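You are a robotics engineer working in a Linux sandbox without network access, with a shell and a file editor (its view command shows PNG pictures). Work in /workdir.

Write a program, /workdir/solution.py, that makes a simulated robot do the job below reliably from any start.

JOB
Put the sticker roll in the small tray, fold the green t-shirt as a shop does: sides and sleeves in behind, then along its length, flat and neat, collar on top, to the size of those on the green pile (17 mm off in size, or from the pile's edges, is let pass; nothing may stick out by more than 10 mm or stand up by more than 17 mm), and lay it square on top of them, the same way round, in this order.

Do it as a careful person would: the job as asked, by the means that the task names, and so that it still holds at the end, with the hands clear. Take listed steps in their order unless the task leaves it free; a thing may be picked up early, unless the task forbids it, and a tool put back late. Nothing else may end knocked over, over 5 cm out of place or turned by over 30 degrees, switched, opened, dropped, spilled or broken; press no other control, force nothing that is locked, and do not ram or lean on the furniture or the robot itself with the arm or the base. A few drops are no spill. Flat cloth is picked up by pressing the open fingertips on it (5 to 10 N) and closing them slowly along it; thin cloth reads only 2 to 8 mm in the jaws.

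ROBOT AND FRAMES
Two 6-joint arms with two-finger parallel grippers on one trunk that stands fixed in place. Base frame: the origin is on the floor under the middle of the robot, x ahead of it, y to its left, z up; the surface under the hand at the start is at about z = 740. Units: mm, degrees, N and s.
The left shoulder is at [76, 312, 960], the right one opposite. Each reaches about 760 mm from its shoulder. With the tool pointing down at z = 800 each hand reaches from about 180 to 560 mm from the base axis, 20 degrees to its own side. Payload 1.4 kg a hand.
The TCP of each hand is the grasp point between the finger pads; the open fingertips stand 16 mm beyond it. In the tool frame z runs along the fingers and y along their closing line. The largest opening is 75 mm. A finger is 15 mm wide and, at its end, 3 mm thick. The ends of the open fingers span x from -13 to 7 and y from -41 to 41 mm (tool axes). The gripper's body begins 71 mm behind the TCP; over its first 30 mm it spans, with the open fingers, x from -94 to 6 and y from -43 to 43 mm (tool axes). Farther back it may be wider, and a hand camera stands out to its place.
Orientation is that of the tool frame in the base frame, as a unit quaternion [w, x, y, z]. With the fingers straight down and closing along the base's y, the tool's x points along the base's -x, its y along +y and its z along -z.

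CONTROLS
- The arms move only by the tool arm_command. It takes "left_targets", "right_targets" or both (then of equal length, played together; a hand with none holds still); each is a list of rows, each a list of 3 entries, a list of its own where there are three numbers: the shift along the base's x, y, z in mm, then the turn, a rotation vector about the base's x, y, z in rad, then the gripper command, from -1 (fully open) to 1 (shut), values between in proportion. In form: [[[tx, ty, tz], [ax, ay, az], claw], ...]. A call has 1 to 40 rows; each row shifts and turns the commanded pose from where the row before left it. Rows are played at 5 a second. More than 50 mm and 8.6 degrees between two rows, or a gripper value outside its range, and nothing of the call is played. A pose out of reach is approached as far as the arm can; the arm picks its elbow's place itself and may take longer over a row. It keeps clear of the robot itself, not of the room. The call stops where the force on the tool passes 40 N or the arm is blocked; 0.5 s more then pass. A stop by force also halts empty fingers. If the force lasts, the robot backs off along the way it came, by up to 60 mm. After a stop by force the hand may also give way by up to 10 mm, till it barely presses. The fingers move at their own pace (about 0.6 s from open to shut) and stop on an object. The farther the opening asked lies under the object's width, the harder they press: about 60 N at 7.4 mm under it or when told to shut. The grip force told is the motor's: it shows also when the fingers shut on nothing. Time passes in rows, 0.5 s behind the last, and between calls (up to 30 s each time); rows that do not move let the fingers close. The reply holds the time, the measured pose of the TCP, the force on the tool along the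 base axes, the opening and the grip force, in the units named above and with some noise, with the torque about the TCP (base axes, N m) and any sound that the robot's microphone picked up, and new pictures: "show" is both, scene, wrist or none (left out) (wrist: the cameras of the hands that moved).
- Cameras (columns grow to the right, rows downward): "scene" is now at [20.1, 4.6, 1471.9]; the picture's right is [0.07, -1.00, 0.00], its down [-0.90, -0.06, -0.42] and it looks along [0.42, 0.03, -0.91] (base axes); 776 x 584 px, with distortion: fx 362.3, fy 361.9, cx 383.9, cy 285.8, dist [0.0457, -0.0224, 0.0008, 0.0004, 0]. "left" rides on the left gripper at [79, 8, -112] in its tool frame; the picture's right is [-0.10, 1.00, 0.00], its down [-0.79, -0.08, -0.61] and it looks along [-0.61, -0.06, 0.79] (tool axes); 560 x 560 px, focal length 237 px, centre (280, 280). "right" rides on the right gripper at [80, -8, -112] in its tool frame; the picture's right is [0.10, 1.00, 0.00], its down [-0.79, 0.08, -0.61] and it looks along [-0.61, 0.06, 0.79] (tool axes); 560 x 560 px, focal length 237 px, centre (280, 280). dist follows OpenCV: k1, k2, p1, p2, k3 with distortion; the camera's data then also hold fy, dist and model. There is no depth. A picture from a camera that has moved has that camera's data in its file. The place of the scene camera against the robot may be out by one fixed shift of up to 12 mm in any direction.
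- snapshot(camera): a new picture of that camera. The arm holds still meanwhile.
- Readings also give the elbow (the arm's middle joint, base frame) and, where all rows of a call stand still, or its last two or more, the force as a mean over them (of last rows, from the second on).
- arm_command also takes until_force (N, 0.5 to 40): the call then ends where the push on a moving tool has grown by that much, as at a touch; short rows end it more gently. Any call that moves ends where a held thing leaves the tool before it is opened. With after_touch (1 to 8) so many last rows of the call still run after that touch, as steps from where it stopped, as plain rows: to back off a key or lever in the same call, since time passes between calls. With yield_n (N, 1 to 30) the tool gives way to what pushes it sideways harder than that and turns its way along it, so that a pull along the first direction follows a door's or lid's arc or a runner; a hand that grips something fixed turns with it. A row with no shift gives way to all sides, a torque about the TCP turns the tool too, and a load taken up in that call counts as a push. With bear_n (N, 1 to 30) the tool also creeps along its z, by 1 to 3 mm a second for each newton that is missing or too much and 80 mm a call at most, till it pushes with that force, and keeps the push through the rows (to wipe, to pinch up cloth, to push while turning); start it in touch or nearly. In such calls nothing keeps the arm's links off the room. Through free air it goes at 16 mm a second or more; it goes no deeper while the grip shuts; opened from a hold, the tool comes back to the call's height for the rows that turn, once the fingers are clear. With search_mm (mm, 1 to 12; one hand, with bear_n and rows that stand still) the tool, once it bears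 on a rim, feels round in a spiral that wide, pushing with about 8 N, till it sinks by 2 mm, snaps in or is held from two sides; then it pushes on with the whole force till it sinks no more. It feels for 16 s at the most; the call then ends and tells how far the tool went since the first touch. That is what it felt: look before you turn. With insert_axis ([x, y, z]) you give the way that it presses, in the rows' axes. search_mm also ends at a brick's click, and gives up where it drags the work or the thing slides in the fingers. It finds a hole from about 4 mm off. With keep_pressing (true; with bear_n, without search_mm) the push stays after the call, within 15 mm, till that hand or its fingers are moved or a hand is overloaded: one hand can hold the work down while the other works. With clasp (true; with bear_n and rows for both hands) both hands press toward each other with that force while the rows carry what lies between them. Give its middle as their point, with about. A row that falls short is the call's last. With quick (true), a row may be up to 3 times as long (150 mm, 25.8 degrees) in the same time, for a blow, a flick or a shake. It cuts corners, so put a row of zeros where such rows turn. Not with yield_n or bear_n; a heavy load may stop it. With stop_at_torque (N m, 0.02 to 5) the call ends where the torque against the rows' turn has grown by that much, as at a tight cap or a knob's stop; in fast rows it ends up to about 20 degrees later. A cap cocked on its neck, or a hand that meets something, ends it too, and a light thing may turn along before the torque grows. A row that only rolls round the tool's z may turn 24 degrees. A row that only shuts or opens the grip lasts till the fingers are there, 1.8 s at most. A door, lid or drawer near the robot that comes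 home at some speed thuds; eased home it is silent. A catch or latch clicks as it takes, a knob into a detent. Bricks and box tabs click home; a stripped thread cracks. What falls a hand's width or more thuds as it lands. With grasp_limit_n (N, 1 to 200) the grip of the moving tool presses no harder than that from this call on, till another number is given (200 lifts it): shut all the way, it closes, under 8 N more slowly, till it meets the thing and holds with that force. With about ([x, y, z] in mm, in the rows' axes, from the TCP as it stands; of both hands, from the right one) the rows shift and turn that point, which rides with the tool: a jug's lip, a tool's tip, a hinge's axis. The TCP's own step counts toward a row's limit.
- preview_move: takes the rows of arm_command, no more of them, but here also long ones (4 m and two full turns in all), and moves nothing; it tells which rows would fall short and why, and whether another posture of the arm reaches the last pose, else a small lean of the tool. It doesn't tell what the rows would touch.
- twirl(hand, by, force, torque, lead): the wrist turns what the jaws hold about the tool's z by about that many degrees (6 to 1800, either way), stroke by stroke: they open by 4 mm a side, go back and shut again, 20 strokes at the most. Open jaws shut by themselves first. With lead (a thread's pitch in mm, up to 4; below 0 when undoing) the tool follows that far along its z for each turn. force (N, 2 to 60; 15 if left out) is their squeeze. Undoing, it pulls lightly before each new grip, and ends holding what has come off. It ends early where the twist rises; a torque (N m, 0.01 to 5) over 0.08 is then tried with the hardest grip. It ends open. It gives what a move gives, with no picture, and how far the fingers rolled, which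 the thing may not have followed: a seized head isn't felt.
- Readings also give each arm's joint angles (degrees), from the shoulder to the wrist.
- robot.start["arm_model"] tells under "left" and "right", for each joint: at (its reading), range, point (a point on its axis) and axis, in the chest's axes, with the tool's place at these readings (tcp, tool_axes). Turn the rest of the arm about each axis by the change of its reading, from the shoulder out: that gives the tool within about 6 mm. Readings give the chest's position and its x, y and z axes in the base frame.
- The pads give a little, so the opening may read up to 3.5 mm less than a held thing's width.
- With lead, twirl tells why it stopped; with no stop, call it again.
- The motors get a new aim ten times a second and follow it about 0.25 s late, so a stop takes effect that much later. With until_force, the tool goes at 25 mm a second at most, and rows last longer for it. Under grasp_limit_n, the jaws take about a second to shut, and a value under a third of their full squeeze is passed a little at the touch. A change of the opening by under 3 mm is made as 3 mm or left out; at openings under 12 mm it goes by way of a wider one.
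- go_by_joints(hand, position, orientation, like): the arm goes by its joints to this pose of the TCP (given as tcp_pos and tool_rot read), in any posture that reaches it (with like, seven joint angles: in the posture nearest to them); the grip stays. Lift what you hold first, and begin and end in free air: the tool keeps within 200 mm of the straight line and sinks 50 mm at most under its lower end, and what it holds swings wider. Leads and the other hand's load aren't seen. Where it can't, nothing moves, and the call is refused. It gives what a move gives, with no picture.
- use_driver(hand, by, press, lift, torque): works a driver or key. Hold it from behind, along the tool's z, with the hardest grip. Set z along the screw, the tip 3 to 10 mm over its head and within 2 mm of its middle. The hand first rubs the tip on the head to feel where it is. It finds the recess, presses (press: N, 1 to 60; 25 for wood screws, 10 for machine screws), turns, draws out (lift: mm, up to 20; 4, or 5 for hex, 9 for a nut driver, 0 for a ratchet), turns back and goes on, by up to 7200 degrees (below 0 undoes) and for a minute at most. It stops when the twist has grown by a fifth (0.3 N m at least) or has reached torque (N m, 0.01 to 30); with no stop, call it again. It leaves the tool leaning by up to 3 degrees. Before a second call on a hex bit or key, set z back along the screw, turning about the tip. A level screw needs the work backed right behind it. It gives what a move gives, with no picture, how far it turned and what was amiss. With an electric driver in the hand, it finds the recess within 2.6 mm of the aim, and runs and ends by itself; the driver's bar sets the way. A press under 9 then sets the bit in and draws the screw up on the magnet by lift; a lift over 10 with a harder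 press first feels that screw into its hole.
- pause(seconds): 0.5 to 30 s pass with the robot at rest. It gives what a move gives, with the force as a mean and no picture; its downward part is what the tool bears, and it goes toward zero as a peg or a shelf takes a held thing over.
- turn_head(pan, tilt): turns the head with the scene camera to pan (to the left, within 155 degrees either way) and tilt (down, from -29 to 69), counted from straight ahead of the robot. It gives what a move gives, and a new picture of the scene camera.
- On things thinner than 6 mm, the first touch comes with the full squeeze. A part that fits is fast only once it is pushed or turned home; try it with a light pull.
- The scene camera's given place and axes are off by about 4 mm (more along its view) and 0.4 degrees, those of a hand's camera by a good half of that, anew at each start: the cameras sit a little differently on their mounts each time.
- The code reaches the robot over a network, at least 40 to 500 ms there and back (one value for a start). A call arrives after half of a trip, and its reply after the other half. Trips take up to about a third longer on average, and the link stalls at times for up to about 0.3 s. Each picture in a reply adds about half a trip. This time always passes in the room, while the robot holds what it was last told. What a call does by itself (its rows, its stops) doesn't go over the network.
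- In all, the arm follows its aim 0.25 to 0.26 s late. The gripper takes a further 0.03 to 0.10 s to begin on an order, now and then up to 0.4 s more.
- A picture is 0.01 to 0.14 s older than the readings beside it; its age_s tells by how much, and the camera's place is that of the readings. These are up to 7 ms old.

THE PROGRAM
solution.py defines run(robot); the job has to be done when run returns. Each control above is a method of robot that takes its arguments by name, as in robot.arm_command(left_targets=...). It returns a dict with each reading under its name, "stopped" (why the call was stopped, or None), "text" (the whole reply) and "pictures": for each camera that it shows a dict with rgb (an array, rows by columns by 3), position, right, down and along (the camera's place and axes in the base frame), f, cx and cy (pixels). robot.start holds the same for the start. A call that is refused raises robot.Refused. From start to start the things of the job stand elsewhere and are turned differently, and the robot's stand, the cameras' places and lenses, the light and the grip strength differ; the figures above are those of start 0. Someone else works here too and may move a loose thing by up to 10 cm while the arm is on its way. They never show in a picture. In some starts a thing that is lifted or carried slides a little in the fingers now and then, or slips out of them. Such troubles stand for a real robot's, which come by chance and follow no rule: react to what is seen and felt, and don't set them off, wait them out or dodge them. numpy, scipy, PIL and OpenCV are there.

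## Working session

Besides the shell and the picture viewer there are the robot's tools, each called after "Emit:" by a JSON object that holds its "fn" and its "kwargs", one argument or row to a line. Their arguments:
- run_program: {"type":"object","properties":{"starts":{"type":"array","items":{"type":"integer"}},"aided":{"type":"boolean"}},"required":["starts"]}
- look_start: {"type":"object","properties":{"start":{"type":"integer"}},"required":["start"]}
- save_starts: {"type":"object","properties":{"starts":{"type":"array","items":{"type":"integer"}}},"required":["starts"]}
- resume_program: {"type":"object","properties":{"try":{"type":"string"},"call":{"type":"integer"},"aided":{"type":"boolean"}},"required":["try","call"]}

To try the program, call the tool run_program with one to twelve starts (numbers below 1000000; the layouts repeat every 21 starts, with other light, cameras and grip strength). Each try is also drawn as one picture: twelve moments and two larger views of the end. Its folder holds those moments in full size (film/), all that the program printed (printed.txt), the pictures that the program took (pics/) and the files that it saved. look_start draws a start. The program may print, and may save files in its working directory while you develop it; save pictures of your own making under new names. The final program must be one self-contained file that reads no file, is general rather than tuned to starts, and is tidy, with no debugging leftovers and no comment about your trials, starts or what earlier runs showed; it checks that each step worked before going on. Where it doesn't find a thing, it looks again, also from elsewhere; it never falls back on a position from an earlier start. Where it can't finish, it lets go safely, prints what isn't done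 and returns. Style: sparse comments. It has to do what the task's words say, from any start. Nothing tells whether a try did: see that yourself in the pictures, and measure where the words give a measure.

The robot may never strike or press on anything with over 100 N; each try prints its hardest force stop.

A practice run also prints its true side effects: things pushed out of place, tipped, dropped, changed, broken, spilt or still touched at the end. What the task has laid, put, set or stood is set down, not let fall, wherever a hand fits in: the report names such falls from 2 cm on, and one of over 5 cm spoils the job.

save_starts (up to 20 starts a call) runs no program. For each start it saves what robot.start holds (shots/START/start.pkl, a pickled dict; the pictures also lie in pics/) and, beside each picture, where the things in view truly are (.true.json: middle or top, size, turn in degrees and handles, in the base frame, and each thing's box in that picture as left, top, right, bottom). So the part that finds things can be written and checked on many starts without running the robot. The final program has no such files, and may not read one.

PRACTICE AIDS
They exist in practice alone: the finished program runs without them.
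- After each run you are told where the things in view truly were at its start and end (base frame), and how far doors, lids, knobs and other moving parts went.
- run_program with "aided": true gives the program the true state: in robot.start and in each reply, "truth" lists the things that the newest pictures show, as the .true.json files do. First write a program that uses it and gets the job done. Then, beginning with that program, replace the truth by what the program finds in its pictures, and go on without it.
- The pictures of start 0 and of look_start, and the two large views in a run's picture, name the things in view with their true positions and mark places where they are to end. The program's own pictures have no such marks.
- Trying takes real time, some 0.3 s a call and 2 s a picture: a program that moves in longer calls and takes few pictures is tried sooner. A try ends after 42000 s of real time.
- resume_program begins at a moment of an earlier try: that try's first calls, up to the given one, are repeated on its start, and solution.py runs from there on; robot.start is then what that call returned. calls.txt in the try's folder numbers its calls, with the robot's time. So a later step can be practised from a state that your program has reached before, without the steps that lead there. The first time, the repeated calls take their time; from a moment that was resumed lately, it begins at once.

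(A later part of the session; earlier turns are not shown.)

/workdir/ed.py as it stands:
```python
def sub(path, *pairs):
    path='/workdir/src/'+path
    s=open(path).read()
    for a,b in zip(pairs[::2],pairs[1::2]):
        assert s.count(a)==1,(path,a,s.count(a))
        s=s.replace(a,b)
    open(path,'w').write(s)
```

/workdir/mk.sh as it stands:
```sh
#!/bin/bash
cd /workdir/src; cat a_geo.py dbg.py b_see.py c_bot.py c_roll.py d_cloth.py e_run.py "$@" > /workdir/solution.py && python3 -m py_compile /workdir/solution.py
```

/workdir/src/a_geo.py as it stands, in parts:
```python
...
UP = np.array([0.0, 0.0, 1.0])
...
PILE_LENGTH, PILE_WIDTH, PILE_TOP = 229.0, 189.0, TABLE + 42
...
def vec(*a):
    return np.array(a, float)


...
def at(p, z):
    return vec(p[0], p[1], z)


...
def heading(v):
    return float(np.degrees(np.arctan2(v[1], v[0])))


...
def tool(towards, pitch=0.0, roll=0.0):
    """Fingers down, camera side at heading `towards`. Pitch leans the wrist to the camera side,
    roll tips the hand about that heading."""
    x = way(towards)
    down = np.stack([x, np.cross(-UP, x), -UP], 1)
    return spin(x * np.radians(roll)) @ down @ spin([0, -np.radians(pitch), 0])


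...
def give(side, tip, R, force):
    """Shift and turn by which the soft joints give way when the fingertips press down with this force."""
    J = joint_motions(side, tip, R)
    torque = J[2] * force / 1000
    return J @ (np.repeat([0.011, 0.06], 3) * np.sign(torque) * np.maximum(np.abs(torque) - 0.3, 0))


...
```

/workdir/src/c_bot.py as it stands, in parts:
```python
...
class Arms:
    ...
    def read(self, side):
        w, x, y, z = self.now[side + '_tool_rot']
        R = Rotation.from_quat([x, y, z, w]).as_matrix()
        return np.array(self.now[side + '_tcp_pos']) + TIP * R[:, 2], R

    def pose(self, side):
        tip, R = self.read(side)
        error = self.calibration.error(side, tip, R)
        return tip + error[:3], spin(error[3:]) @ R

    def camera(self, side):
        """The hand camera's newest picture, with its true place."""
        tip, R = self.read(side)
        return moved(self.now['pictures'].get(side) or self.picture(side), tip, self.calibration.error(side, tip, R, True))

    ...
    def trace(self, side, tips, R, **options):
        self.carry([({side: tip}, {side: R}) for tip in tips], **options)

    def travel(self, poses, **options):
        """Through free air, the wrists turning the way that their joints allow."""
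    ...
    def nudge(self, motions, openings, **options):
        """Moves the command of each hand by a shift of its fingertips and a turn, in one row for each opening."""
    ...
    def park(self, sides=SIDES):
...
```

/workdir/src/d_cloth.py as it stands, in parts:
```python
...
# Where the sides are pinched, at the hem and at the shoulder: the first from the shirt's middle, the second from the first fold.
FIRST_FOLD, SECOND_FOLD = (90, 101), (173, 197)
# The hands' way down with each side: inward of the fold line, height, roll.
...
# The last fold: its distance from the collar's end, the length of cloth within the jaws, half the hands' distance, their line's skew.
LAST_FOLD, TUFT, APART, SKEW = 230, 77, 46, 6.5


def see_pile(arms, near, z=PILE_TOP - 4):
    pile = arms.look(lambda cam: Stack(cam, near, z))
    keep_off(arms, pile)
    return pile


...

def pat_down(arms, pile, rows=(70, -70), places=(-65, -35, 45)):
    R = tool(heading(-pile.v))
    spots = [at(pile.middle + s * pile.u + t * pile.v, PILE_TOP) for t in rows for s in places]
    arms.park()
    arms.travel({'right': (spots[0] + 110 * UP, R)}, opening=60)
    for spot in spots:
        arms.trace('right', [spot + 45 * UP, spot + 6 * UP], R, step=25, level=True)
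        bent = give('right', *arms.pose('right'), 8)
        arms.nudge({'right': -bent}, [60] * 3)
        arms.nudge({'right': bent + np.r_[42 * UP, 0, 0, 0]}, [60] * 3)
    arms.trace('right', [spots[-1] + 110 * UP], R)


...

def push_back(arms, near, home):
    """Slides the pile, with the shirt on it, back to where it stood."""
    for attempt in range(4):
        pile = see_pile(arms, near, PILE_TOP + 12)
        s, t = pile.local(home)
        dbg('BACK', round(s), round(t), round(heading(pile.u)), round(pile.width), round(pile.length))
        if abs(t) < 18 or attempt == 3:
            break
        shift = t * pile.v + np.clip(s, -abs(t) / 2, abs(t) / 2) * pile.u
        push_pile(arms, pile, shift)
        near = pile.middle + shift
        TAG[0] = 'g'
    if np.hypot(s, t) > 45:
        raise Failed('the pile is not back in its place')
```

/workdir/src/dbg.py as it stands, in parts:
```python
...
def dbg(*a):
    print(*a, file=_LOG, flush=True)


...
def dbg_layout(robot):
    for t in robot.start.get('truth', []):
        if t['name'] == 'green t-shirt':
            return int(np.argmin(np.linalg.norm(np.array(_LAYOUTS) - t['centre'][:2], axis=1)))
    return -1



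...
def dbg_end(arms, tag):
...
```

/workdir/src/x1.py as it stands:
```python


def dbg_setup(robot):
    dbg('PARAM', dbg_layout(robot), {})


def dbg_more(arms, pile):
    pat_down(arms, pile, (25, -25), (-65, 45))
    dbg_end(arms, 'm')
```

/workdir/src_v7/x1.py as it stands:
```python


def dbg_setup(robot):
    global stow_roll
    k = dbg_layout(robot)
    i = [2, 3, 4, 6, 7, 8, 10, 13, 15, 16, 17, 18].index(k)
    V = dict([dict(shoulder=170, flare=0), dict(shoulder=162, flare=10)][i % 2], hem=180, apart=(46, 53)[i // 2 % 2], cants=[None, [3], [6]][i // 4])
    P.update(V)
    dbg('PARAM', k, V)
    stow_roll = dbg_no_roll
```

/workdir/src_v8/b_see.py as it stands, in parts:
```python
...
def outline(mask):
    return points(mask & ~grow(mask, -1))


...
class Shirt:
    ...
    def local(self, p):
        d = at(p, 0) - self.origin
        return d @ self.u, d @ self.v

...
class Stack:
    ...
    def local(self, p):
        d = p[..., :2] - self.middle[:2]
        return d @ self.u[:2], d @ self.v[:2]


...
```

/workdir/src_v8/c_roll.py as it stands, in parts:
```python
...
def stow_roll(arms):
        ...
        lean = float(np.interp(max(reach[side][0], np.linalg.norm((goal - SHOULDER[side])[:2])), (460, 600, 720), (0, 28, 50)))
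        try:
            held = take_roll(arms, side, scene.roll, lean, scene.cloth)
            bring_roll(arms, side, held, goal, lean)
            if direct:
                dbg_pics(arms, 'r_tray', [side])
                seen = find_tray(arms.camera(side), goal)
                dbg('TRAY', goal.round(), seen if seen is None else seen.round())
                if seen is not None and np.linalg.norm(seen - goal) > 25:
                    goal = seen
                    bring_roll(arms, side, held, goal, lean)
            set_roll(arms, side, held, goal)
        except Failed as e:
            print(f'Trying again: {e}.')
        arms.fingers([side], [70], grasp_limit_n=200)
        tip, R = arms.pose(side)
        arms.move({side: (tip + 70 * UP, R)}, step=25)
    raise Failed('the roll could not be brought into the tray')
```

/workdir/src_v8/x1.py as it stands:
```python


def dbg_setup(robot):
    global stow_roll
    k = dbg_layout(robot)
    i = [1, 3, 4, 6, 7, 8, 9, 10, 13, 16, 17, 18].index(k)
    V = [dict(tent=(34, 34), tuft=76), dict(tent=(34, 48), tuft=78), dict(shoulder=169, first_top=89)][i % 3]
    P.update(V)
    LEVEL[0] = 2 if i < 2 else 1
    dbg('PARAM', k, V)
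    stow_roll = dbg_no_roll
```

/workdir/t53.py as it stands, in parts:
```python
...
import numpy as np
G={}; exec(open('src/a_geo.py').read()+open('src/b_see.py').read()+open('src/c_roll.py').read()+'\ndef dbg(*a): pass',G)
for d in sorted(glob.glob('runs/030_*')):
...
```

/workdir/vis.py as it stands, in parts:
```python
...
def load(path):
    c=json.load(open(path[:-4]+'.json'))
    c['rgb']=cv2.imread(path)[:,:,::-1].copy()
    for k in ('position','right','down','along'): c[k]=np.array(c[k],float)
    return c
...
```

```bash
cd /workdir; cat sum.py pk.py fake.py vis.py ed.py t52.py
```

```text
import sys,glob,re,ast
for d in sorted(glob.glob('runs/%s_*'%sys.argv[1]),key=lambda d:int(re.findall(r'\d+',d)[-1])):
    try: T=open(d+'/log.txt').read()
    except OSError: continue
    T=re.sub(r'np\.float64\(([^)]*)\)',r'\1',T); o=[d.split('_')[-1][5:]]
    for l in T.split('\n'):
        if l.startswith('PARAM'): o.append(re.sub(r"[{}':,]",'',l[l.index('{'):]))
        if l.startswith('PINCH'): o.append('\n  '*(l[6] in 'c')+l[6]+' '+'/'.join(re.findall(r'\], ([\d.]+)\)',l)))
        if l.startswith('STRIP strip'):
            e=ast.literal_eval(l[l.index('[['):l.index(']]')+2]); own=re.findall(r'own (\[\[.*\]\])',l)
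            own=ast.literal_eval(own[0]) if own else [[0,0]]*4
            o.append('w%s sp%s own%s'%([b-a for a,b in e],re.findall(r'spot \[\d+, (-?\d+)',l)[0],[c[1] for c in own]))
        if l.startswith(('LAY','VACATED','LOOK','SQUARE')): o.append(l)
        if l.startswith('END top'):
            C=ast.literal_eval(l[l.index('[['):l.index(']]')+2]); own=ast.literal_eval(re.findall(r'own (\[\[.*?\]\])',l)[0]); tag=re.findall(r'\] (\w) pile',l)[0]
            if len(sys.argv)<3 or tag in sys.argv[2]:
                o.append('\n   %s top%s %s W%d hem%s sl%s n%s'%(tag,l.split()[2][:3],C,C[3][1]-C[2][1],[c[1] for c in own[:2]],[c[1] for c in own[2:]],re.findall(r'neck (\[.*?\])',l)[0]))
        if 'stopped' in l and 'left the tool' not in l: o.append('STOP '+l[l.index('stopped'):][:90])
    o+=['%s%d'%(k,T.count(k)) for k in ('lack ','preview','out of reach') if k in T]
    print(' '.join(o).replace(', ',','))
# pk.py NNN name [z]: top views in the pile's frame
import sys,glob,re,os,ast
from vis import *
from mont import mont
ims=[];lab=[]
for d in sorted(glob.glob('runs/%s_*'%sys.argv[1]),key=lambda d:int(re.findall(r'\d+',d)[-1])):
  for name in sys.argv[2].split(','):
    f=d+'/'+name+'.png'
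    if not os.path.exists(f): continue
    if 'G' not in globals():
        G={}; exec(open('src/a_geo.py').read()+open('src/b_see.py').read()+'\ndef dbg(*a): pass',G)
    T=open(d+'/log.txt').read(); m=re.findall(r'FRAME (.*)',T)
    if m: x,y,h=map(float,m[-1].split()); mid=np.array([x,y,0]); u=G['way'](h); v=G['way'](h+90)
    else:
        g=d+'/map2b.png' if os.path.exists(d+'/map2b.png') else d+'/map2.png'
        p=G['Stack'](load(g),np.array([420,-330]),778); mid,u,v=p.middle*[1,1,0],p.u,p.v
    c=load(f); k=1.25; S,Tt=np.meshgrid(np.arange(150,-150,-1/k),np.arange(140,-140,-1/k),indexing='ij')
    uv=project(c,mid+S[...,None]*u+Tt[...,None]*v+[0,0,float(sys.argv[3]) if len(sys.argv)>3 else 797]).astype(np.float32)
    im=cv2.remap(c['rgb'],uv[...,0],uv[...,1],cv2.INTER_CUBIC)[:,:,::-1].copy()
    for a in (-114.5,114.5):
        for b in (-94.5,94.5): cv2.drawMarker(im,(int((140-b)*k),int((150-a)*k)),(255,255,255),cv2.MARKER_CROSS,12,1)
    ims.append(im);lab.append(d.split('start')[1]+' '+name)
mont(ims,'pics/m3.png',6,265,lab)
# kinematic stand-in for the robot: python3 fake.py START
import sys,pickle,os,numpy as np
from vis import load
k=sys.argv[1]
os.makedirs('/tmp/fk',exist_ok=True); os.chdir('/tmp/fk')
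exec(open('/workdir/solution.py').read())
class Fake:
    class Refused(Exception): pass
    def __init__(s):
        s.start=pickle.load(open('/workdir/shots/%s/start.pkl'%k,'rb'))
        l=pickle.load(open('/workdir/layouts.pkl','rb'))[int(k)]
        s.start['truth']=[dict(name='green t-shirt',centre=l['shirt'])]
        s.r={a:b for a,b in s.start.items() if a not in('truth',)}; s.r['stopped']=None; s.r['text']=''
        s.r['pictures']=dict(s.r['pictures'],scene=load('/workdir/runs/015_start%s/map0.png'%k))
    def turn_head(s,**k): return dict(s.r)
    def snapshot(s,**k): return dict(s.r)
    def pause(s,**k): return dict(s.r)
    def preview_move(s,**k): return {'text':''}
    def arm_command(s,**k):
        n=len(k.get('left_targets') or k.get('right_targets')); worst=(0,0,0)
        for i in range(n):
            poses={}
            for side in SIDES:
                w,x,y,z=s.r[side+'_tool_rot']; R=Rotation.from_quat([x,y,z,w]).as_matrix(); p=np.array(s.r[side+'_tcp_pos'])
                if side+'_targets' in k:
                    d,r,c=k[side+'_targets'][i]; p=p+d; R=spin(r)@R
                    x,y,z,w=Rotation.from_matrix(R).as_quat()
                    s.r.update({side+'_tool_rot':[w,x,y,z],side+'_tcp_pos':p,side+'_gripper_width':max(4,(1-c)*37.5)})
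                poses[side]=p+TIP*R[:,2],R
            sh=shortfalls(poses,{a:np.zeros(6) for a in SIDES},[],4)
            worst=max(worst,(round(sh.max(),1),int(sh.argmax()),i))
        s.r['time_s']+=0.2*n+0.8
        if worst[0]>0: dbg('   !! row lack',worst)
        return dict(s.r)
FRICTION*=0
Arms.touched=Arms.locate=lambda *a:True
dbg_pic=lambda *a:None
_setup=dbg_setup
def dbg_setup(r):
    global stow_roll
    _setup(r); stow_roll=dbg_no_roll
_see=see_shirt
def see_shirt(arms,along=None,z=CLOTH):
    sh=_see(arms)
    return sh if along is None else dbg_fake(sh,228,-4,126) if z==CLOTH else dbg_fake(sh,232,-35,87)
_pile=see_pile
def see_pile(arms,near,z=778):
    p=_pile(arms,near); p.middle=at(near,z); keep_off(arms,p); return p
_n=[0]
def shoulders_on(*a):
    _n[0]+=1; return (-105,85) if _n[0]==1 else (-95,95)
collar_on=lambda *a:124
vacated=lambda *a:False
run(Fake())
print(open('log.txt').read())
import numpy as np, cv2, json, sys
def load(path):
    c=json.load(open(path[:-4]+'.json'))
    c['rgb']=cv2.imread(path)[:,:,::-1].copy()
    for k in ('position','right','down','along'): c[k]=np.array(c[k],float)
    return c
def project(c,P):
    d=np.asarray(P,float)-c['position']
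    z=d@c['along']; x=d@c['right']/z; y=d@c['down']/z
    if c.get('dist') is not None:
        k1,k2,p1,p2,k3=c['dist']; r=x*x+y*y; s=1+r*(k1+r*(k2+r*k3))
        x,y=x*s+2*p1*x*y+p2*(r+2*x*x),y*s+p1*(r+2*y*y)+2*p2*x*y
    return np.stack([c['f']*x+c['cx'],c.get('fy',c['f'])*y+c['cy']],-1)
def ortho(c,z=743,x=(150,800),y=(-560,480),s=1.0,grid=True):
    xs=np.arange(x[1],x[0],-1/s); ys=np.arange(y[1],y[0],-1/s)
    X,Y=np.meshgrid(xs,ys,indexing='ij')
    uv=project(c,np.stack([X,Y,np.full_like(X,z)],-1)).astype(np.float32)
    im=cv2.remap(c['rgb'],uv[...,0],uv[...,1],cv2.INTER_CUBIC)[:,:,::-1].copy()
    if grid:
        for gx in range(-1000,1000,50):
            for gy in range(-1000,1000,50):
                p=(int((y[1]-gy)*s),int((x[1]-gx)*s))
                cv2.drawMarker(im,p,(255,255,255) if gx%100==0 and gy%100==0 else (0,0,0),cv2.MARKER_CROSS,5,1)
        for gx in range(-1000,1000,100): cv2.putText(im,str(gx),(2,int((x[1]-gx)*s)),0,0.4,(0,255,255),1)
        for gy in range(-1000,1000,100): cv2.putText(im,str(gy),(int((y[1]-gy)*s),im.shape[0]-3),0,0.4,(0,255,255),1)
    return im
def sub(path, *pairs):
    path='/workdir/src/'+path
    s=open(path).read()
    for a,b in zip(pairs[::2],pairs[1::2]):
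        assert s.count(a)==1,(path,a,s.count(a))
        s=s.replace(a,b)
    open(path,'w').write(s)
import sys,glob,re,os,ast
from vis import load
import numpy as np
G={}; exec(open('src/a_geo.py').read()+open('src/b_see.py').read()+'\ndef dbg(*a): pass',G)
E=[]
for n in sys.argv[1:]:
 for d in sorted(glob.glob('runs/%s_*'%n),key=lambda d:int(re.findall(r'\d+',d)[-1])):
    if d.endswith('034_start2'): continue
    T=open(d+'/log.txt').read(); x,y,h=map(float,re.findall(r'FRAME (.*)',T)[-1].split())
    pile=G['Stack'](load(d+'/mapc.png'),np.array([x,y,0]))
    lay=G['Layout'](load(d+'/mapa.png')); shirt=G['Shirt'](lay,lay.nearest(np.array([450,50])))
    for l in [l for l in T.split('\n') if l.startswith('END top')][1:]:
        tag=re.findall(r'\] (\w) pile',l)[0]
        if tag=='h': continue
        C=np.array(ast.literal_eval(l[l.index('[['):l.index(']]')+2])); neck=ast.literal_eval(re.findall(r'neck (\[.*?\])',l)[0])
        cam=load(d+'/end_%s.png'%tag)
        r,le=G['shoulders_on'](cam,pile); c=G['collar_on'](cam,pile,shirt)
        st=G['Stack'](cam,pile.middle,797); s,t=pile.local(G['outline'](st.mask))
        e=[r-C[2,1],le-C[3,1],c-neck[0]-14,t.min()-C[:,1].min(),t.max()-C[:,1].max(),s.min()-C[:,0].min(),s.max()-neck[0]-14]; E.append(e)
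        print(d[5:],tag,C[2:,1],np.round(e).astype(int))
print(np.mean(E,0).round(1),np.std(E,0).round(1))
```

```bash
cd /workdir; cat src/x4.py; cat t54.py; ls runs | tail -30; ls runs/036_start77 | head -50; cat runs/036_start77/printed.txt
```

```text
def square_x(arms, pile, top, lean, path, places=(26, 70)):
    for sign in (-1, 1):
        R = tool(heading(-sign * pile.v), lean)

        def beside(s, gap, up=-12):
            return at(pile.middle + s * pile.u + sign * (PILE_WIDTH / 2 + 7 + gap - 4 * (sign < 0)) * pile.v, PILE_TOP + up)

        arms.travel({'right': (beside(places[0], 38, 100), R)}, opening=24, rest=1, show='wrist')
        arms.locate('right', lambda *view: top.print.fit(*view, 1.5))
        arms.trace('right', [beside(places[0], 38, 25)], R, step=25, level=True, rest=1, show='wrist')
        arms.locate('right', lambda *view: top.print.fit(*view, 1.5))
        arms.trace('right', [beside(places[0], 38)], R, step=25, level=True)
        for s in places:
            arms.trace('right', [beside(s, 26)] + [beside(s, *p) for p in path], R, step=10, level=True)
            if s == places[-1]:
                dbg_pics(arms, 'square%d' % (sign > 0), ['right'])
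            arms.trace('right', [beside(s, 26, path[-1][1])], R, step=15, level=True)
        arms.trace('right', [beside(s, 30, 100)], R, step=25)


def run(robot):
    arms = Arms(robot)
    x, y, h = FRAME
    top = see_pile(arms, vec(x, y, 0), 803)
    import copy
    pile = copy.copy(top)
    pile.middle, pile.u, pile.v = vec(x, y, 778), way(h), way(h + 90)
    keep_off(arms, pile)
    dbg_end(arms, 'f')
    square_x(arms, pile, top, *VAR)
    dbg_end(arms, 's')


FRAME = 473, -308, -7
VAR = 26, ((4, -10), (-10, -10))
import glob,re,ast,numpy as np
A=[]
for d in sorted(glob.glob('runs/02[4-9]_*')+glob.glob('runs/03*')):
    try: T=re.sub(r'np\.float64\(([^)]*)\)',r'\1',open(d+'/log.txt').read())
    except OSError: continue
    m=re.findall(r'^TRAY \[(.*?)\] (.*)',T,re.M); s=re.findall(r'^RT set (.*)',T,re.M)
    if not m: continue
    g=np.array(m[-1][0].split(),float)[:2]; seen=None if 'None' in m[-1][1] else np.array(m[-1][1].strip('[]').split(),float)[:2]
    tr=[c for l in re.findall(r'^RT \w+ (.*)',T,re.M) for n,c,_ in ast.literal_eval(l) if n.startswith('small')]
    r=[c for n,c,_ in ast.literal_eval(s[-1]) if n=='sticker']
    if not tr or not r: continue
    e=(np.array(r[0])-tr[0])[:2]
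    print(d[5:],g,'err',e,'seen-goal',None if seen is None else seen-g)
    if seen is not None and np.linalg.norm(seen-g)<=25: A.append(np.r_[e,seen-g])
A=np.array(A)
for k in (0,.5,.75,1): x=A[:,:2]+k*A[:,2:]; print(k,x.mean(0).round(1),x.std(0).round(1),np.abs(x).max(0))
034_start2
034_start5
034_start8
034_start9
035_start1
035_start10
035_start11
035_start13
035_start17
035_start18
035_start2
035_start3
035_start4
035_start6
035_start7
035_start9
036_start63
036_start64
036_start68
036_start71
036_start72
036_start74
036_start75
036_start77
036_start78
036_start79
036_start80
036_start82
037_start77
038_start77
calls.txt
d_down0_scene.json
d_down0_scene.png
d_hang_scene.json
d_hang_scene.png
end_e.json
end_e.png
end_f.json
end_f.png
end_h.json
end_h.png
end_m.json
end_m.png
end_s.json
end_s.png
film
film.png
log.txt
map.json
map.png
mapa.json
mapa.png
mapb.json
mapb.png
mapc.json
mapc.png
mapg.json
mapg.png
maph.json
maph.png
mapm.json
mapm.png
mapp.json
mapp.png
maps.json
maps.png
pics
printed.txt
push0_right.json
push0_right.png
push1_right.json
push1_right.png
r_at_left.json
r_at_left.png
r_at_right.json
r_at_right.png
r_look0_left.json
r_look0_left.png
r_look0_right.json
r_look0_right.png
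Not done in full: the shirt lies on the pile, but seems 18 mm off its size or edges.
```

```bash
cd /workdir; grep -E "print|END" runs/037_start77/log.txt | cut -c1-220; python3 sum.py 036 sh | cut -c1-200
```

```text
END top 814.0 [[-104, -87], [-115, 82], [83, -98], [83, 112]] own [[77, 35], [68, -23], [56, 40], [57, -26]] neck [95, 7] centre [-11, 4] f pile [458, -307] -8
  print [-17 -11] score 0.02
  print [-27 -10] score -0.01
  print [-4 24] score 0.27
  print [-7 21] score 0.22
END top 817.0 [[-103, -87], [-114, 82], [82, -94], [89, 101]] own [[78, 33], [69, -22], [58, 40], [59, -25]] neck [98, 8] centre [-10, 4] s pile [456, -307] -8
63  a 3.1/2.4 b 3.4/3.6 w[179,178,179,181,185] sp-4 own[28,-27,46,-46] 
  c 5.0/6.2 d 6.7/6.7 d 6.7/7.0 LAY 1 7 W208 
   s top814 [[-104,-88],[-117,86],[95,-94],[84,105]] W199 hem[51,-29] sl[39,-27] n[104,12] SQUARE [ 8. -1.  5.  9.] 
   s top815 [[-104,-89],[-118,85],[95,-95],[82,105]] W200 hem[51,-29] sl[39,-27] n[105,12] SQUARE [10. -2. 12.  2.] 
   h top815 [[-105,-89],[-119,85],[94,-96],[81,104]] W200 hem[52,-30] sl[39,-29] n[102,10]
64  a 3.9/3.4 b 2.8/3.1 w[177,173,171,173,182] sp4 own[39,-15,52,-58] 
  c 5.3/6.2 d 6.2/7.6 d 8.1/8.4 LAY -3 -3 W196 
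   s top813 [[-103,-83],[-100,86],[93,-91],[98,95]] W186 hem[62,-21] sl[40,-57] n[105,8] SQUARE [-2.  4.  5.  2.] 
   h top813 [[-104,-85],[-101,85],[88,-97],[97,92]] W189 hem[62,-22] sl[39,-58] n[104,8]
68  a 3.9/3.4 b 3.4/3.9 w[176,175,175,180,190] sp-4 own[24,-25,38,-50] 
  c 4.9/5.5 d 7.3/6.5 d 7.3/7.3 LAY 0 6 W189 
   s top812 [[-105,-87],[-102,85],[94,-102],[86,101]] W203 hem[83,-24] sl[40,-30] n[103,6] SQUARE [1. 5. 8. 9.] 
   s top812 [[-105,-89],[-103,82],[94,-101],[83,99]] W200 hem[83,-26] sl[38,-31] n[102,6] SQUARE [ 2.  1. 15.  1.] 
   h top813 [[-105,-89],[-111,75],[95,-99],[83,99]] W198 hem[83,-22] sl[38,-29] n[101,6]
71  a 3.9/4.2 b 3.2/3.9 w[172,171,173,178,187] sp3 own[16,-31,42,-57] 
  c 6.7/6.0 d 7.4/6.5 d 7.2/7.2 LAY 1 8 W213 
   s top816 [[-89,-95],[-113,83],[92,-98],[89,104]] W202 hem[54,-26] sl[24,-37] n[105,10] SQUARE [-4.  0.  7.  4.] 
   h top815 [[-89,-97],[-115,80],[93,-97],[87,105]] W202 hem[55,-25] sl[25,-37] n[103,11]
72  a 3.6/3.6 b 4.0/3.6 w[173,171,169,171,177] sp-6 own[22,-24,49,-60] 
  c 6.8/6.5 d 6.5/7.2 d 6.8/7.2 LAY -5 -12 W201 LAY 7 -4 W201 
   s top811 [[-106,-75],[-99,96],[90,-97],[97,91]] W188 hem[33,-24] sl[40,-46] n[101,0] SQUARE [3. 5. 6. 6.] 
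   h top811 [[-107,-74],[-99,97],[88,-98],[98,90]] W188 hem[32,-25] sl[40,-46] n[100,-2]
74  a 4.1/3.6 b 3.1/3.6 w[175,176,173,174,184] sp-6 own[32,-32,58,-52] 
  c 6.6/7.0 d 7.0/7.1 d 8.0/8.5 LAY 3 -2 W207 
   s top811 [[-101,-87],[-104,80],[86,-101],[90,92]] W193 hem[48,-32] sl[42,-43] n[102,-7] SQUARE [-5. -5.  4.  1.] 
   h top811 [[-102,-88],[-104,80],[88,-102],[84,97]] W199 hem[47,-32] sl[41,-44] n[98,-9]
75  a 4.1/3.3 b 3.3/3.7 w[174,174,174,175,180] sp0 own[17,-29,50,-58] 
  c 5.2/5.5 d 6.7/6.7 d 7.0/7.0 LAY 3 5 W194 
   s top816 [[-104,-89],[-103,80],[95,-92],[73,104]] W196 hem[28,-20] sl[45,-43] n[97,17] SQUARE [-2. -8. -1. 11.] 
   h top811 [[-103,-91],[-105,78],[99,-89],[74,105]] W194 hem[29,-21] sl[44,-43] n[95,16]
77  a 4.1/3.5 b 3.5/3.9 w[172,169,168,173,189] sp2 own[21,-25,51,-45] 
  c 7.8/6.2 d 8.5/7.1 d 7.1/7.1 LAY 4 7 W214 
   s top816 [[-103,-87],[-115,82],[81,-100],[83,106]] W206 hem[34,-22] sl[40,-26] n[97,7] SQUARE [ 6. -3.  8.  8.] 
   s top816 [[-102,-88],[-115,81],[81,-99],[80,109]] W208 hem[34,-21] sl[40,-25] n[97,7] SQUARE [ 7. -5. 11.  7.] 
   h top812 [[-103,-89],[-116,80],[83,-101],[79,108]] W209 hem[34,-23] sl[40,-26] n[95,7]
78  a 3.6/3.2 b 3.2/3.2 w[179,174,175,179,182] sp7 own[34,-39,52,-36] 
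  c 6.8/6.8 d 6.8/6.8 d 7.0/7.0 LAY 8 10 W203 LAY 4 10 W205 
   s top815 [[-117,-79],[-92,102],[86,-89],[98,98]] W187 hem[44,-42] sl[47,-27] n[108,19] SQUARE [ 2.  1.  2. 10.] 
   h top814 [[-115,-81],[-95,101],[89,-87],[97,100]] W187 hem[46,-41] sl[48,-26] n[107,21]
79  a 3.8/3.4 b 4.2/3.8 w[177,171,170,167,174] sp-6 own[39,-24,56,-55] 
  c 6.5/5.3 d 6.5/6.8 d 7.6/8.4 LAY -3 -5 W182 
   s top816 [[-106,-84],[-110,73],[97,-96],[86,95]] W191 hem[39,-43] sl[52,-51] n[96,12] SQUARE [-0. -2. 14. -9.]
80  a 3.6/3.1 b 3.4/3.0 w[166,173,175,174,184] sp9 own[25,-28,60,-47] 
  c 5.2/7.0 d 6.8/7.0 d 7.0/7.2 LAY 2 10 W201 LAY 7 6 W200 
   s top809 [[-109,-92],[-104,84],[96,-93],[84,100]] W193 hem[37,-36] sl[49,-42] n[104,17] SQUARE [ 5. -0.  5.  5.] 
   h top807 [[-110,-92],[-104,85],[96,-94],[86,98]] W192 hem[36,-39] sl[48,-43] n[104,15]
82  a 4.1/2.7 b 3.7/3.1 w[174,173,172,174,180] sp0 own[26,-38,58,-53] 
  c 6.5/6.5 d 6.8/6.8 d 6.5/6.5 LAY -1 0 W189 
   s top811 [[-110,-77],[-107,85],[84,-94],[91,98]] W192 hem[46,-38] sl[61,-43] n[97,3] SQUARE [-2.  2.  2.  6.] 
   h top810 [[-110,-78],[-108,84],[85,-94],[91,98]] W192 hem[46,-39] sl[61,-43] n[95,3]
```

```bash
cd /workdir; cp -r src src_v9; cat > /tmp/e.py <<'EOF'
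import sys; sys.path.insert(0,'/workdir')
from ed import sub
s=open('/workdir/src/d_cloth.py').read()
a=s.index('def pat_down('); b=s.index('def push_back(')
new='''def pat_down(arms, pile, rows, places):
    R = tool(heading(-pile.v))
    spots = [at(pile.middle + s * pile.u + t * pile.v, PILE_TOP) for t in rows for s in places]
    arms.park(['left'])
    arms.travel({'right': (spots[0] + 110 * UP, R)}, opening=60)
    for spot in spots:
        arms.trace('right', [spot + 45 * UP, spot + 6 * UP], R, step=25, level=True)
        bent = give('right', *arms.pose('right'), 8)
        arms.nudge({'right': -bent}, [60] * 3)
        arms.nudge({'right': bent + np.r_[42 * UP, 0, 0, 0]}, [60] * 3)
    arms.trace('right', [spots[-1] + 110 * UP], R)


def square_up(arms, pile, stroke):
    """Pushes the shirt's shoulders flush with the sides of the pile."""
    for sign, deeper in ((-1, 5), (1, 0)):
        R = tool(heading(-sign * pile.v), 8)

        def beside(s, gap, height):
            return at(pile.middle + s * pile.u + sign * (PILE_WIDTH / 2 + 7 + gap - deeper) * pile.v, PILE_TOP + height)

        arms.travel({'right': (beside(26, 42, 100), R)}, opening=24)
        arms.trace('right', [beside(26, 42, 25), beside(26, 42, -12)], R, step=25, level=True)
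        for s in (26, 70):
            arms.trace('right', [beside(s, *point) for point in stroke], R, step=10, level=True)
        arms.trace('right', [beside(70, 32, 100)], R, step=25)


def overhang(arms, pile):
    """How far the shirt reaches beyond the pile's edges: at the fold, the collar, the right and the left."""
    s, t = pile.local(outline(see_pile(arms, pile.middle, PILE_TOP + 12).mask))
    # The outline takes in some of the rounded edges that face the camera.
    rounding = vec(6, -4, 2, 0)
    return vec(-s.min(), s.max(), -t.min(), t.max()) - vec(PILE_LENGTH, PILE_LENGTH, PILE_WIDTH, PILE_WIDTH) / 2 - rounding


def neaten(arms, pile):
    """Flattens and squares the shirt; gives the most by which its size or an edge then differs from the pile's."""
    dbg_end(arms, 'e')
    arms.park()
    pat_down(arms, pile, (70, -70), (-65, -35, 45))
    dbg_end(arms, 'f')
    for stroke in PUSH, TUCK, TUCK:
        square_up(arms, pile, stroke)
        pat_down(arms, pile, (25, -25), (-65, 45) if stroke is PUSH else (45,))
        dbg_end(arms, 's')
        beyond = overhang(arms, pile)
        dbg('SQUARE', beyond.round())
        if beyond[2:].sum() < 11:
            break
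    return np.abs(np.r_[beyond, beyond[::2] + beyond[1::2]]).max()


'''
s=s[:a]+new+s[b:]
open('/workdir/src/d_cloth.py','w').write(s)
sub('d_cloth.py','(90, 101), (173, 197)','(87, 99), (168, 195)',
'''LAST_FOLD, TUFT, APART, SKEW = 230, 77, 46, 6.5
''','''LAST_FOLD, TUFT, APART, SKEW = 230, 77, 46, 6.5
# The fingertips' ways against a shoulder of the laid shirt: gap to the pile's side, height over its top.
PUSH = (26, -12), (-4, -12), (26, -12)
TUCK = (26, -12), (6, -10), (-4, 7), (-16, 8), (26, 8)
''')
sub('e_run.py','''        dbg_more(arms, pile)
''','')
sub('c_roll.py','''                if seen is not None and np.linalg.norm(seen - goal) > 25:
                    goal = seen
''','''                if seen is not None and np.linalg.norm(seen - goal) > 6:
                    goal = seen if np.linalg.norm(seen - goal) > 25 else goal + 0.8 * (seen - goal)
''')
open('/workdir/src/x1.py','w').write('''

def dbg_setup(robot):
    dbg('PARAM', dbg_layout(robot), {})
''')
EOF
python3 /tmp/e.py
cat > t55.py <<'EOF'
# raw overhang measure vs truth
import sys,glob,re,os,ast
from vis import load
import numpy as np
G={}; exec(open('src/a_geo.py').read()+open('src/b_see.py').read()+'\ndef dbg(*a): pass',G)
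E=[]
for n in sys.argv[1:]:
 for d in sorted(glob.glob('runs/%s_*'%n),key=lambda d:int(re.findall(r'\d+',d)[-1])):
    T=open(d+'/log.txt').read(); x,y,h=map(float,re.findall(r'FRAME (.*)',T)[-1].split())
    pile=G['Stack'](load(d+'/mapc.png'),np.array([x,y,0]))
    L={re.findall(r'\] (\w) pile',l)[0]:l for l in T.split('\n') if l.startswith('END top')}
    for tag in 'sm':
        if tag not in L: continue
        l=L[tag]
        C=np.array(ast.literal_eval(l[l.index('[['):l.index(']]')+2])); neck=ast.literal_eval(re.findall(r'neck (\[.*?\])',l)[0])
        cam=load(d+'/end_%s.png'%tag)
        st=G['Stack'](cam,pile.middle,794); s,t=pile.local(G['outline'](st.mask))
        raw=np.array([-s.min()-114.5,s.max()-114.5,-t.min()-94.5,t.max()-94.5]); tr=np.array([-C[:,0].min()-114.5,neck[0]+14-114.5,-C[:,1].min()-94.5,C[:,1].max()-94.5])
        E.append(np.r_[raw-tr,(raw-tr)[2:].sum()])
        print(d[5:],tag,tr,np.round(raw).astype(int),tr[2:].sum(),raw[2:].sum().round())
print(np.mean(E,0).round(1),np.std(E,0).round(1))
EOF
python3 t55.py 035 036
```

```text
035_start1 s [-4.5 -0.5 11.5  3.5] [  2 -10  10   7] 15.0 17.0
035_start2 s [-7.5 -3.5  5.5 -4.5] [ 5 -5 14  0] 1.0 14.0
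035_start3 s [-0.5  2.5  3.5 -1.5] [ 7  1  3 -3] 2.0 -0.0
035_start4 s [-2.5  3.5 -0.5 -1.5] [ 3  2 12  5] -2.0 17.0
035_start6 s [-6.5  1.5 -0.5  4.5] [ 3 -7  0 10] 4.0 10.0
035_start7 s [-6.5 -0.5 -3.5  1.5] [ 5 -9 -3  0] -2.0 -3.0
035_start9 s [0.5 6.5 4.5 1.5] [ 4 -4  4 16] 6.0 19.0
035_start10 s [-5.5  3.5 -3.5 -6.5] [ 1 -5  0  0] -10.0 -0.0
035_start11 s [-5.5 -1.5  6.5  6.5] [ 2 -6 14  1] 13.0 15.0
035_start13 s [ -3.5  -0.5 -15.5  -0.5] [10 -6 -2  2] -16.0 1.0
035_start17 s [-7.5  1.5  2.5 14.5] [ 2 -2  6 12] 17.0 18.0
035_start18 s [-6.5  2.5  4.5  0.5] [ 9 -2  8  0] 5.0 8.0
036_start63 s [ 3.5  4.5  0.5 10.5] [15 -7 12  2] 11.0 14.0
036_start63 m [4.5 1.5 0.5 9.5] [ 16 -11  12   2] 10.0 15.0
036_start64 s [-11.5   4.5  -3.5   0.5] [ 3 -2  6  7] -3.0 13.0
036_start64 m [-10.5   3.5   1.5  -2.5] [ 4 -2  6  7] -1.0 14.0
036_start68 s [-9.5  1.5  6.5  4.5] [ 7 -5 15  1] 11.0 16.0
036_start68 m [-9.5 -0.5  3.5  3.5] [10 -6 13  1] 7.0 14.0
036_start71 s [-1.5  4.5  3.5  9.5] [ 1 -5  6  4] 13.0 10.0
036_start71 m [-0.5  2.5  3.5  8.5] [ 2 -5  7  4] 12.0 11.0
036_start72 s [-8.5  0.5  2.5  1.5] [9 0 6 6] 4.0 12.0
036_start72 m [-7.5 -0.5  2.5  1.5] [ 9 -1  6  6] 4.0 12.0
036_start74 s [-10.5   1.5   6.5  -2.5] [  0 -10   4   1] 4.0 5.0
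036_start74 m [-10.5  -2.5   6.5   2.5] [  3 -10   5   0] 9.0 4.0
036_start75 s [-10.5  -3.5  -2.5   9.5] [  3 -13  -1  11] 7.0 11.0
036_start75 m [-9.5 -5.5 -4.5  9.5] [  5 -11   0  11] 5.0 11.0
036_start77 s [ 0.5 -3.5  4.5 14.5] [ 12 -10  11   7] 19.0 18.0
036_start77 m [ 1.5 -5.5  5.5 14.5] [ 14 -12  11   6] 20.0 17.0
036_start78 s [ 2.5  7.5 -5.5  7.5] [ 7 -4  2 10] 2.0 12.0
036_start78 m [ 2.5  6.5 -6.5  8.5] [ 8 -6  2  9] 2.0 12.0
036_start79 s [-4.5 -4.5  1.5  0.5] [ 5 -8 14 -9] 2.0 5.0
036_start79 m [-4.5 -5.5  1.5  2.5] [  5 -10  14  -7] 4.0 8.0
036_start80 s [-5.5  3.5 -1.5  5.5] [10 -5  5  5] 4.0 10.0
036_start80 m [-5.5  3.5 -2.5  5.5] [11 -3  5  5] 3.0 10.0
036_start82 s [-4.5 -3.5 -0.5  3.5] [ 2 -3  2  6] 3.0 9.0
036_start82 m [-4.5 -5.5 -0.5  3.5] [ 5 -5  3  6] 3.0 9.0
[10.7 -6.3  5.4  0.1  5.5] [4.5 3.7 4.5 5.6 5.8]
```

```bash
cd /workdir; python3 - <<'EOF'
from ed import sub
sub('d_cloth.py','rounding = vec(6, -4, 2, 0)','rounding = vec(10, -6, 5, 0)','for stroke in PUSH, TUCK, TUCK:','for stroke in PUSH, TUCK:','beyond[2:].sum() < 11','beyond[2:].sum() < 9')
EOF
./mk.sh x1.py; python3 fake.py 1 | tail -40 | cut -c1-200; python3 fake.py 5 | grep -E "lack|Stopp|Not" | head
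```

```text
 t241.2 w6 n15 R [230, -520, 930] F[2, 0, 0] w60.0 [('r', 173, 0, 0)]  
    miss [[0, 0, 0]]
END no truth
  emblem 89
SQUARE [-18.   3.  79. -94.]
  emblem 89
BACK 8 -90 7 171 216
 t245.2 w7 n16 R [381, -150, 888] F[2, 0, 0] w75.0 [('r', -85, -14, 0)]  
    miss [[0, 0, 0]]
 t247.4 w7 n7 R [381, -150, 748] F[2, 0, 0] w75.0 [('r', -83, -14, 0)]  
    miss [[0, 0, 0]]
 t250.4 w7 n11 R [402, -266, 748] F[2, 0, 0] w75.0 [('r', -83, -14, 0)]  
    miss [[0, 0, 0]]
 t252.4 w7 n6 R [399, -238, 888] F[2, 0, 0] w75.0 [('r', -83, -14, 0)]  
    miss [[0, 0, 0]]
 t256.2 w7 n15 R [230, -520, 930] F[2, 0, 0] w75.0 [('r', 173, 0, 0)]  
    miss [[0, 0, 0]]
  emblem 89
BACK 0 0 7 171 216
END no truth
  tray [112. 118.] 13057 1.0
  roll score 0.01
LOOK failed the roll does not show in the tray
  tray [112. 118.] 13057 1.0
  roll score 0.01
LOOK failed the roll does not show in the tray
  tray [112. 118.] 13057 1.0
  roll score 0.01
LOOK failed the roll does not show in the tray
  tray [112. 118.] 13057 1.0
  roll score 0.01
LOOK failed the roll does not show in the tray
  tray [112. 118.] 13057 1.0
  roll score 0.01
LOOK failed the roll does not show in the tray
  tray [112. 118.] 13057 1.0
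  roll score 0.01
LOOK failed the roll does not show in the tray
 t257.2 w7 n1 L [230, 520, 930] F[0, 0, -1] w70.0 R [230, -520, 930] F[2, 0, 0] w70.0 [('l', -172, 1, 1), ('r', 173, 0, 0)]  

Stopped: the roll does not show in the tray. Not done: the last check.
   !! row lack (np.float64(2.6), 20, 2)
   !! row lack (np.float64(2.6), 20, 7)
   !! row lack (np.float64(2.9), 0, 3)
   !! row lack (np.float64(0.2), 0, 0)
   !! row lack (np.float64(8.4), 31, 2)
   !! row lack (np.float64(8.4), 31, 7)
   !! row lack (np.float64(2.8), 31, 0)
   !! row lack (np.float64(2.2), 31, 2)
   !! row lack (np.float64(2.2), 31, 7)
```

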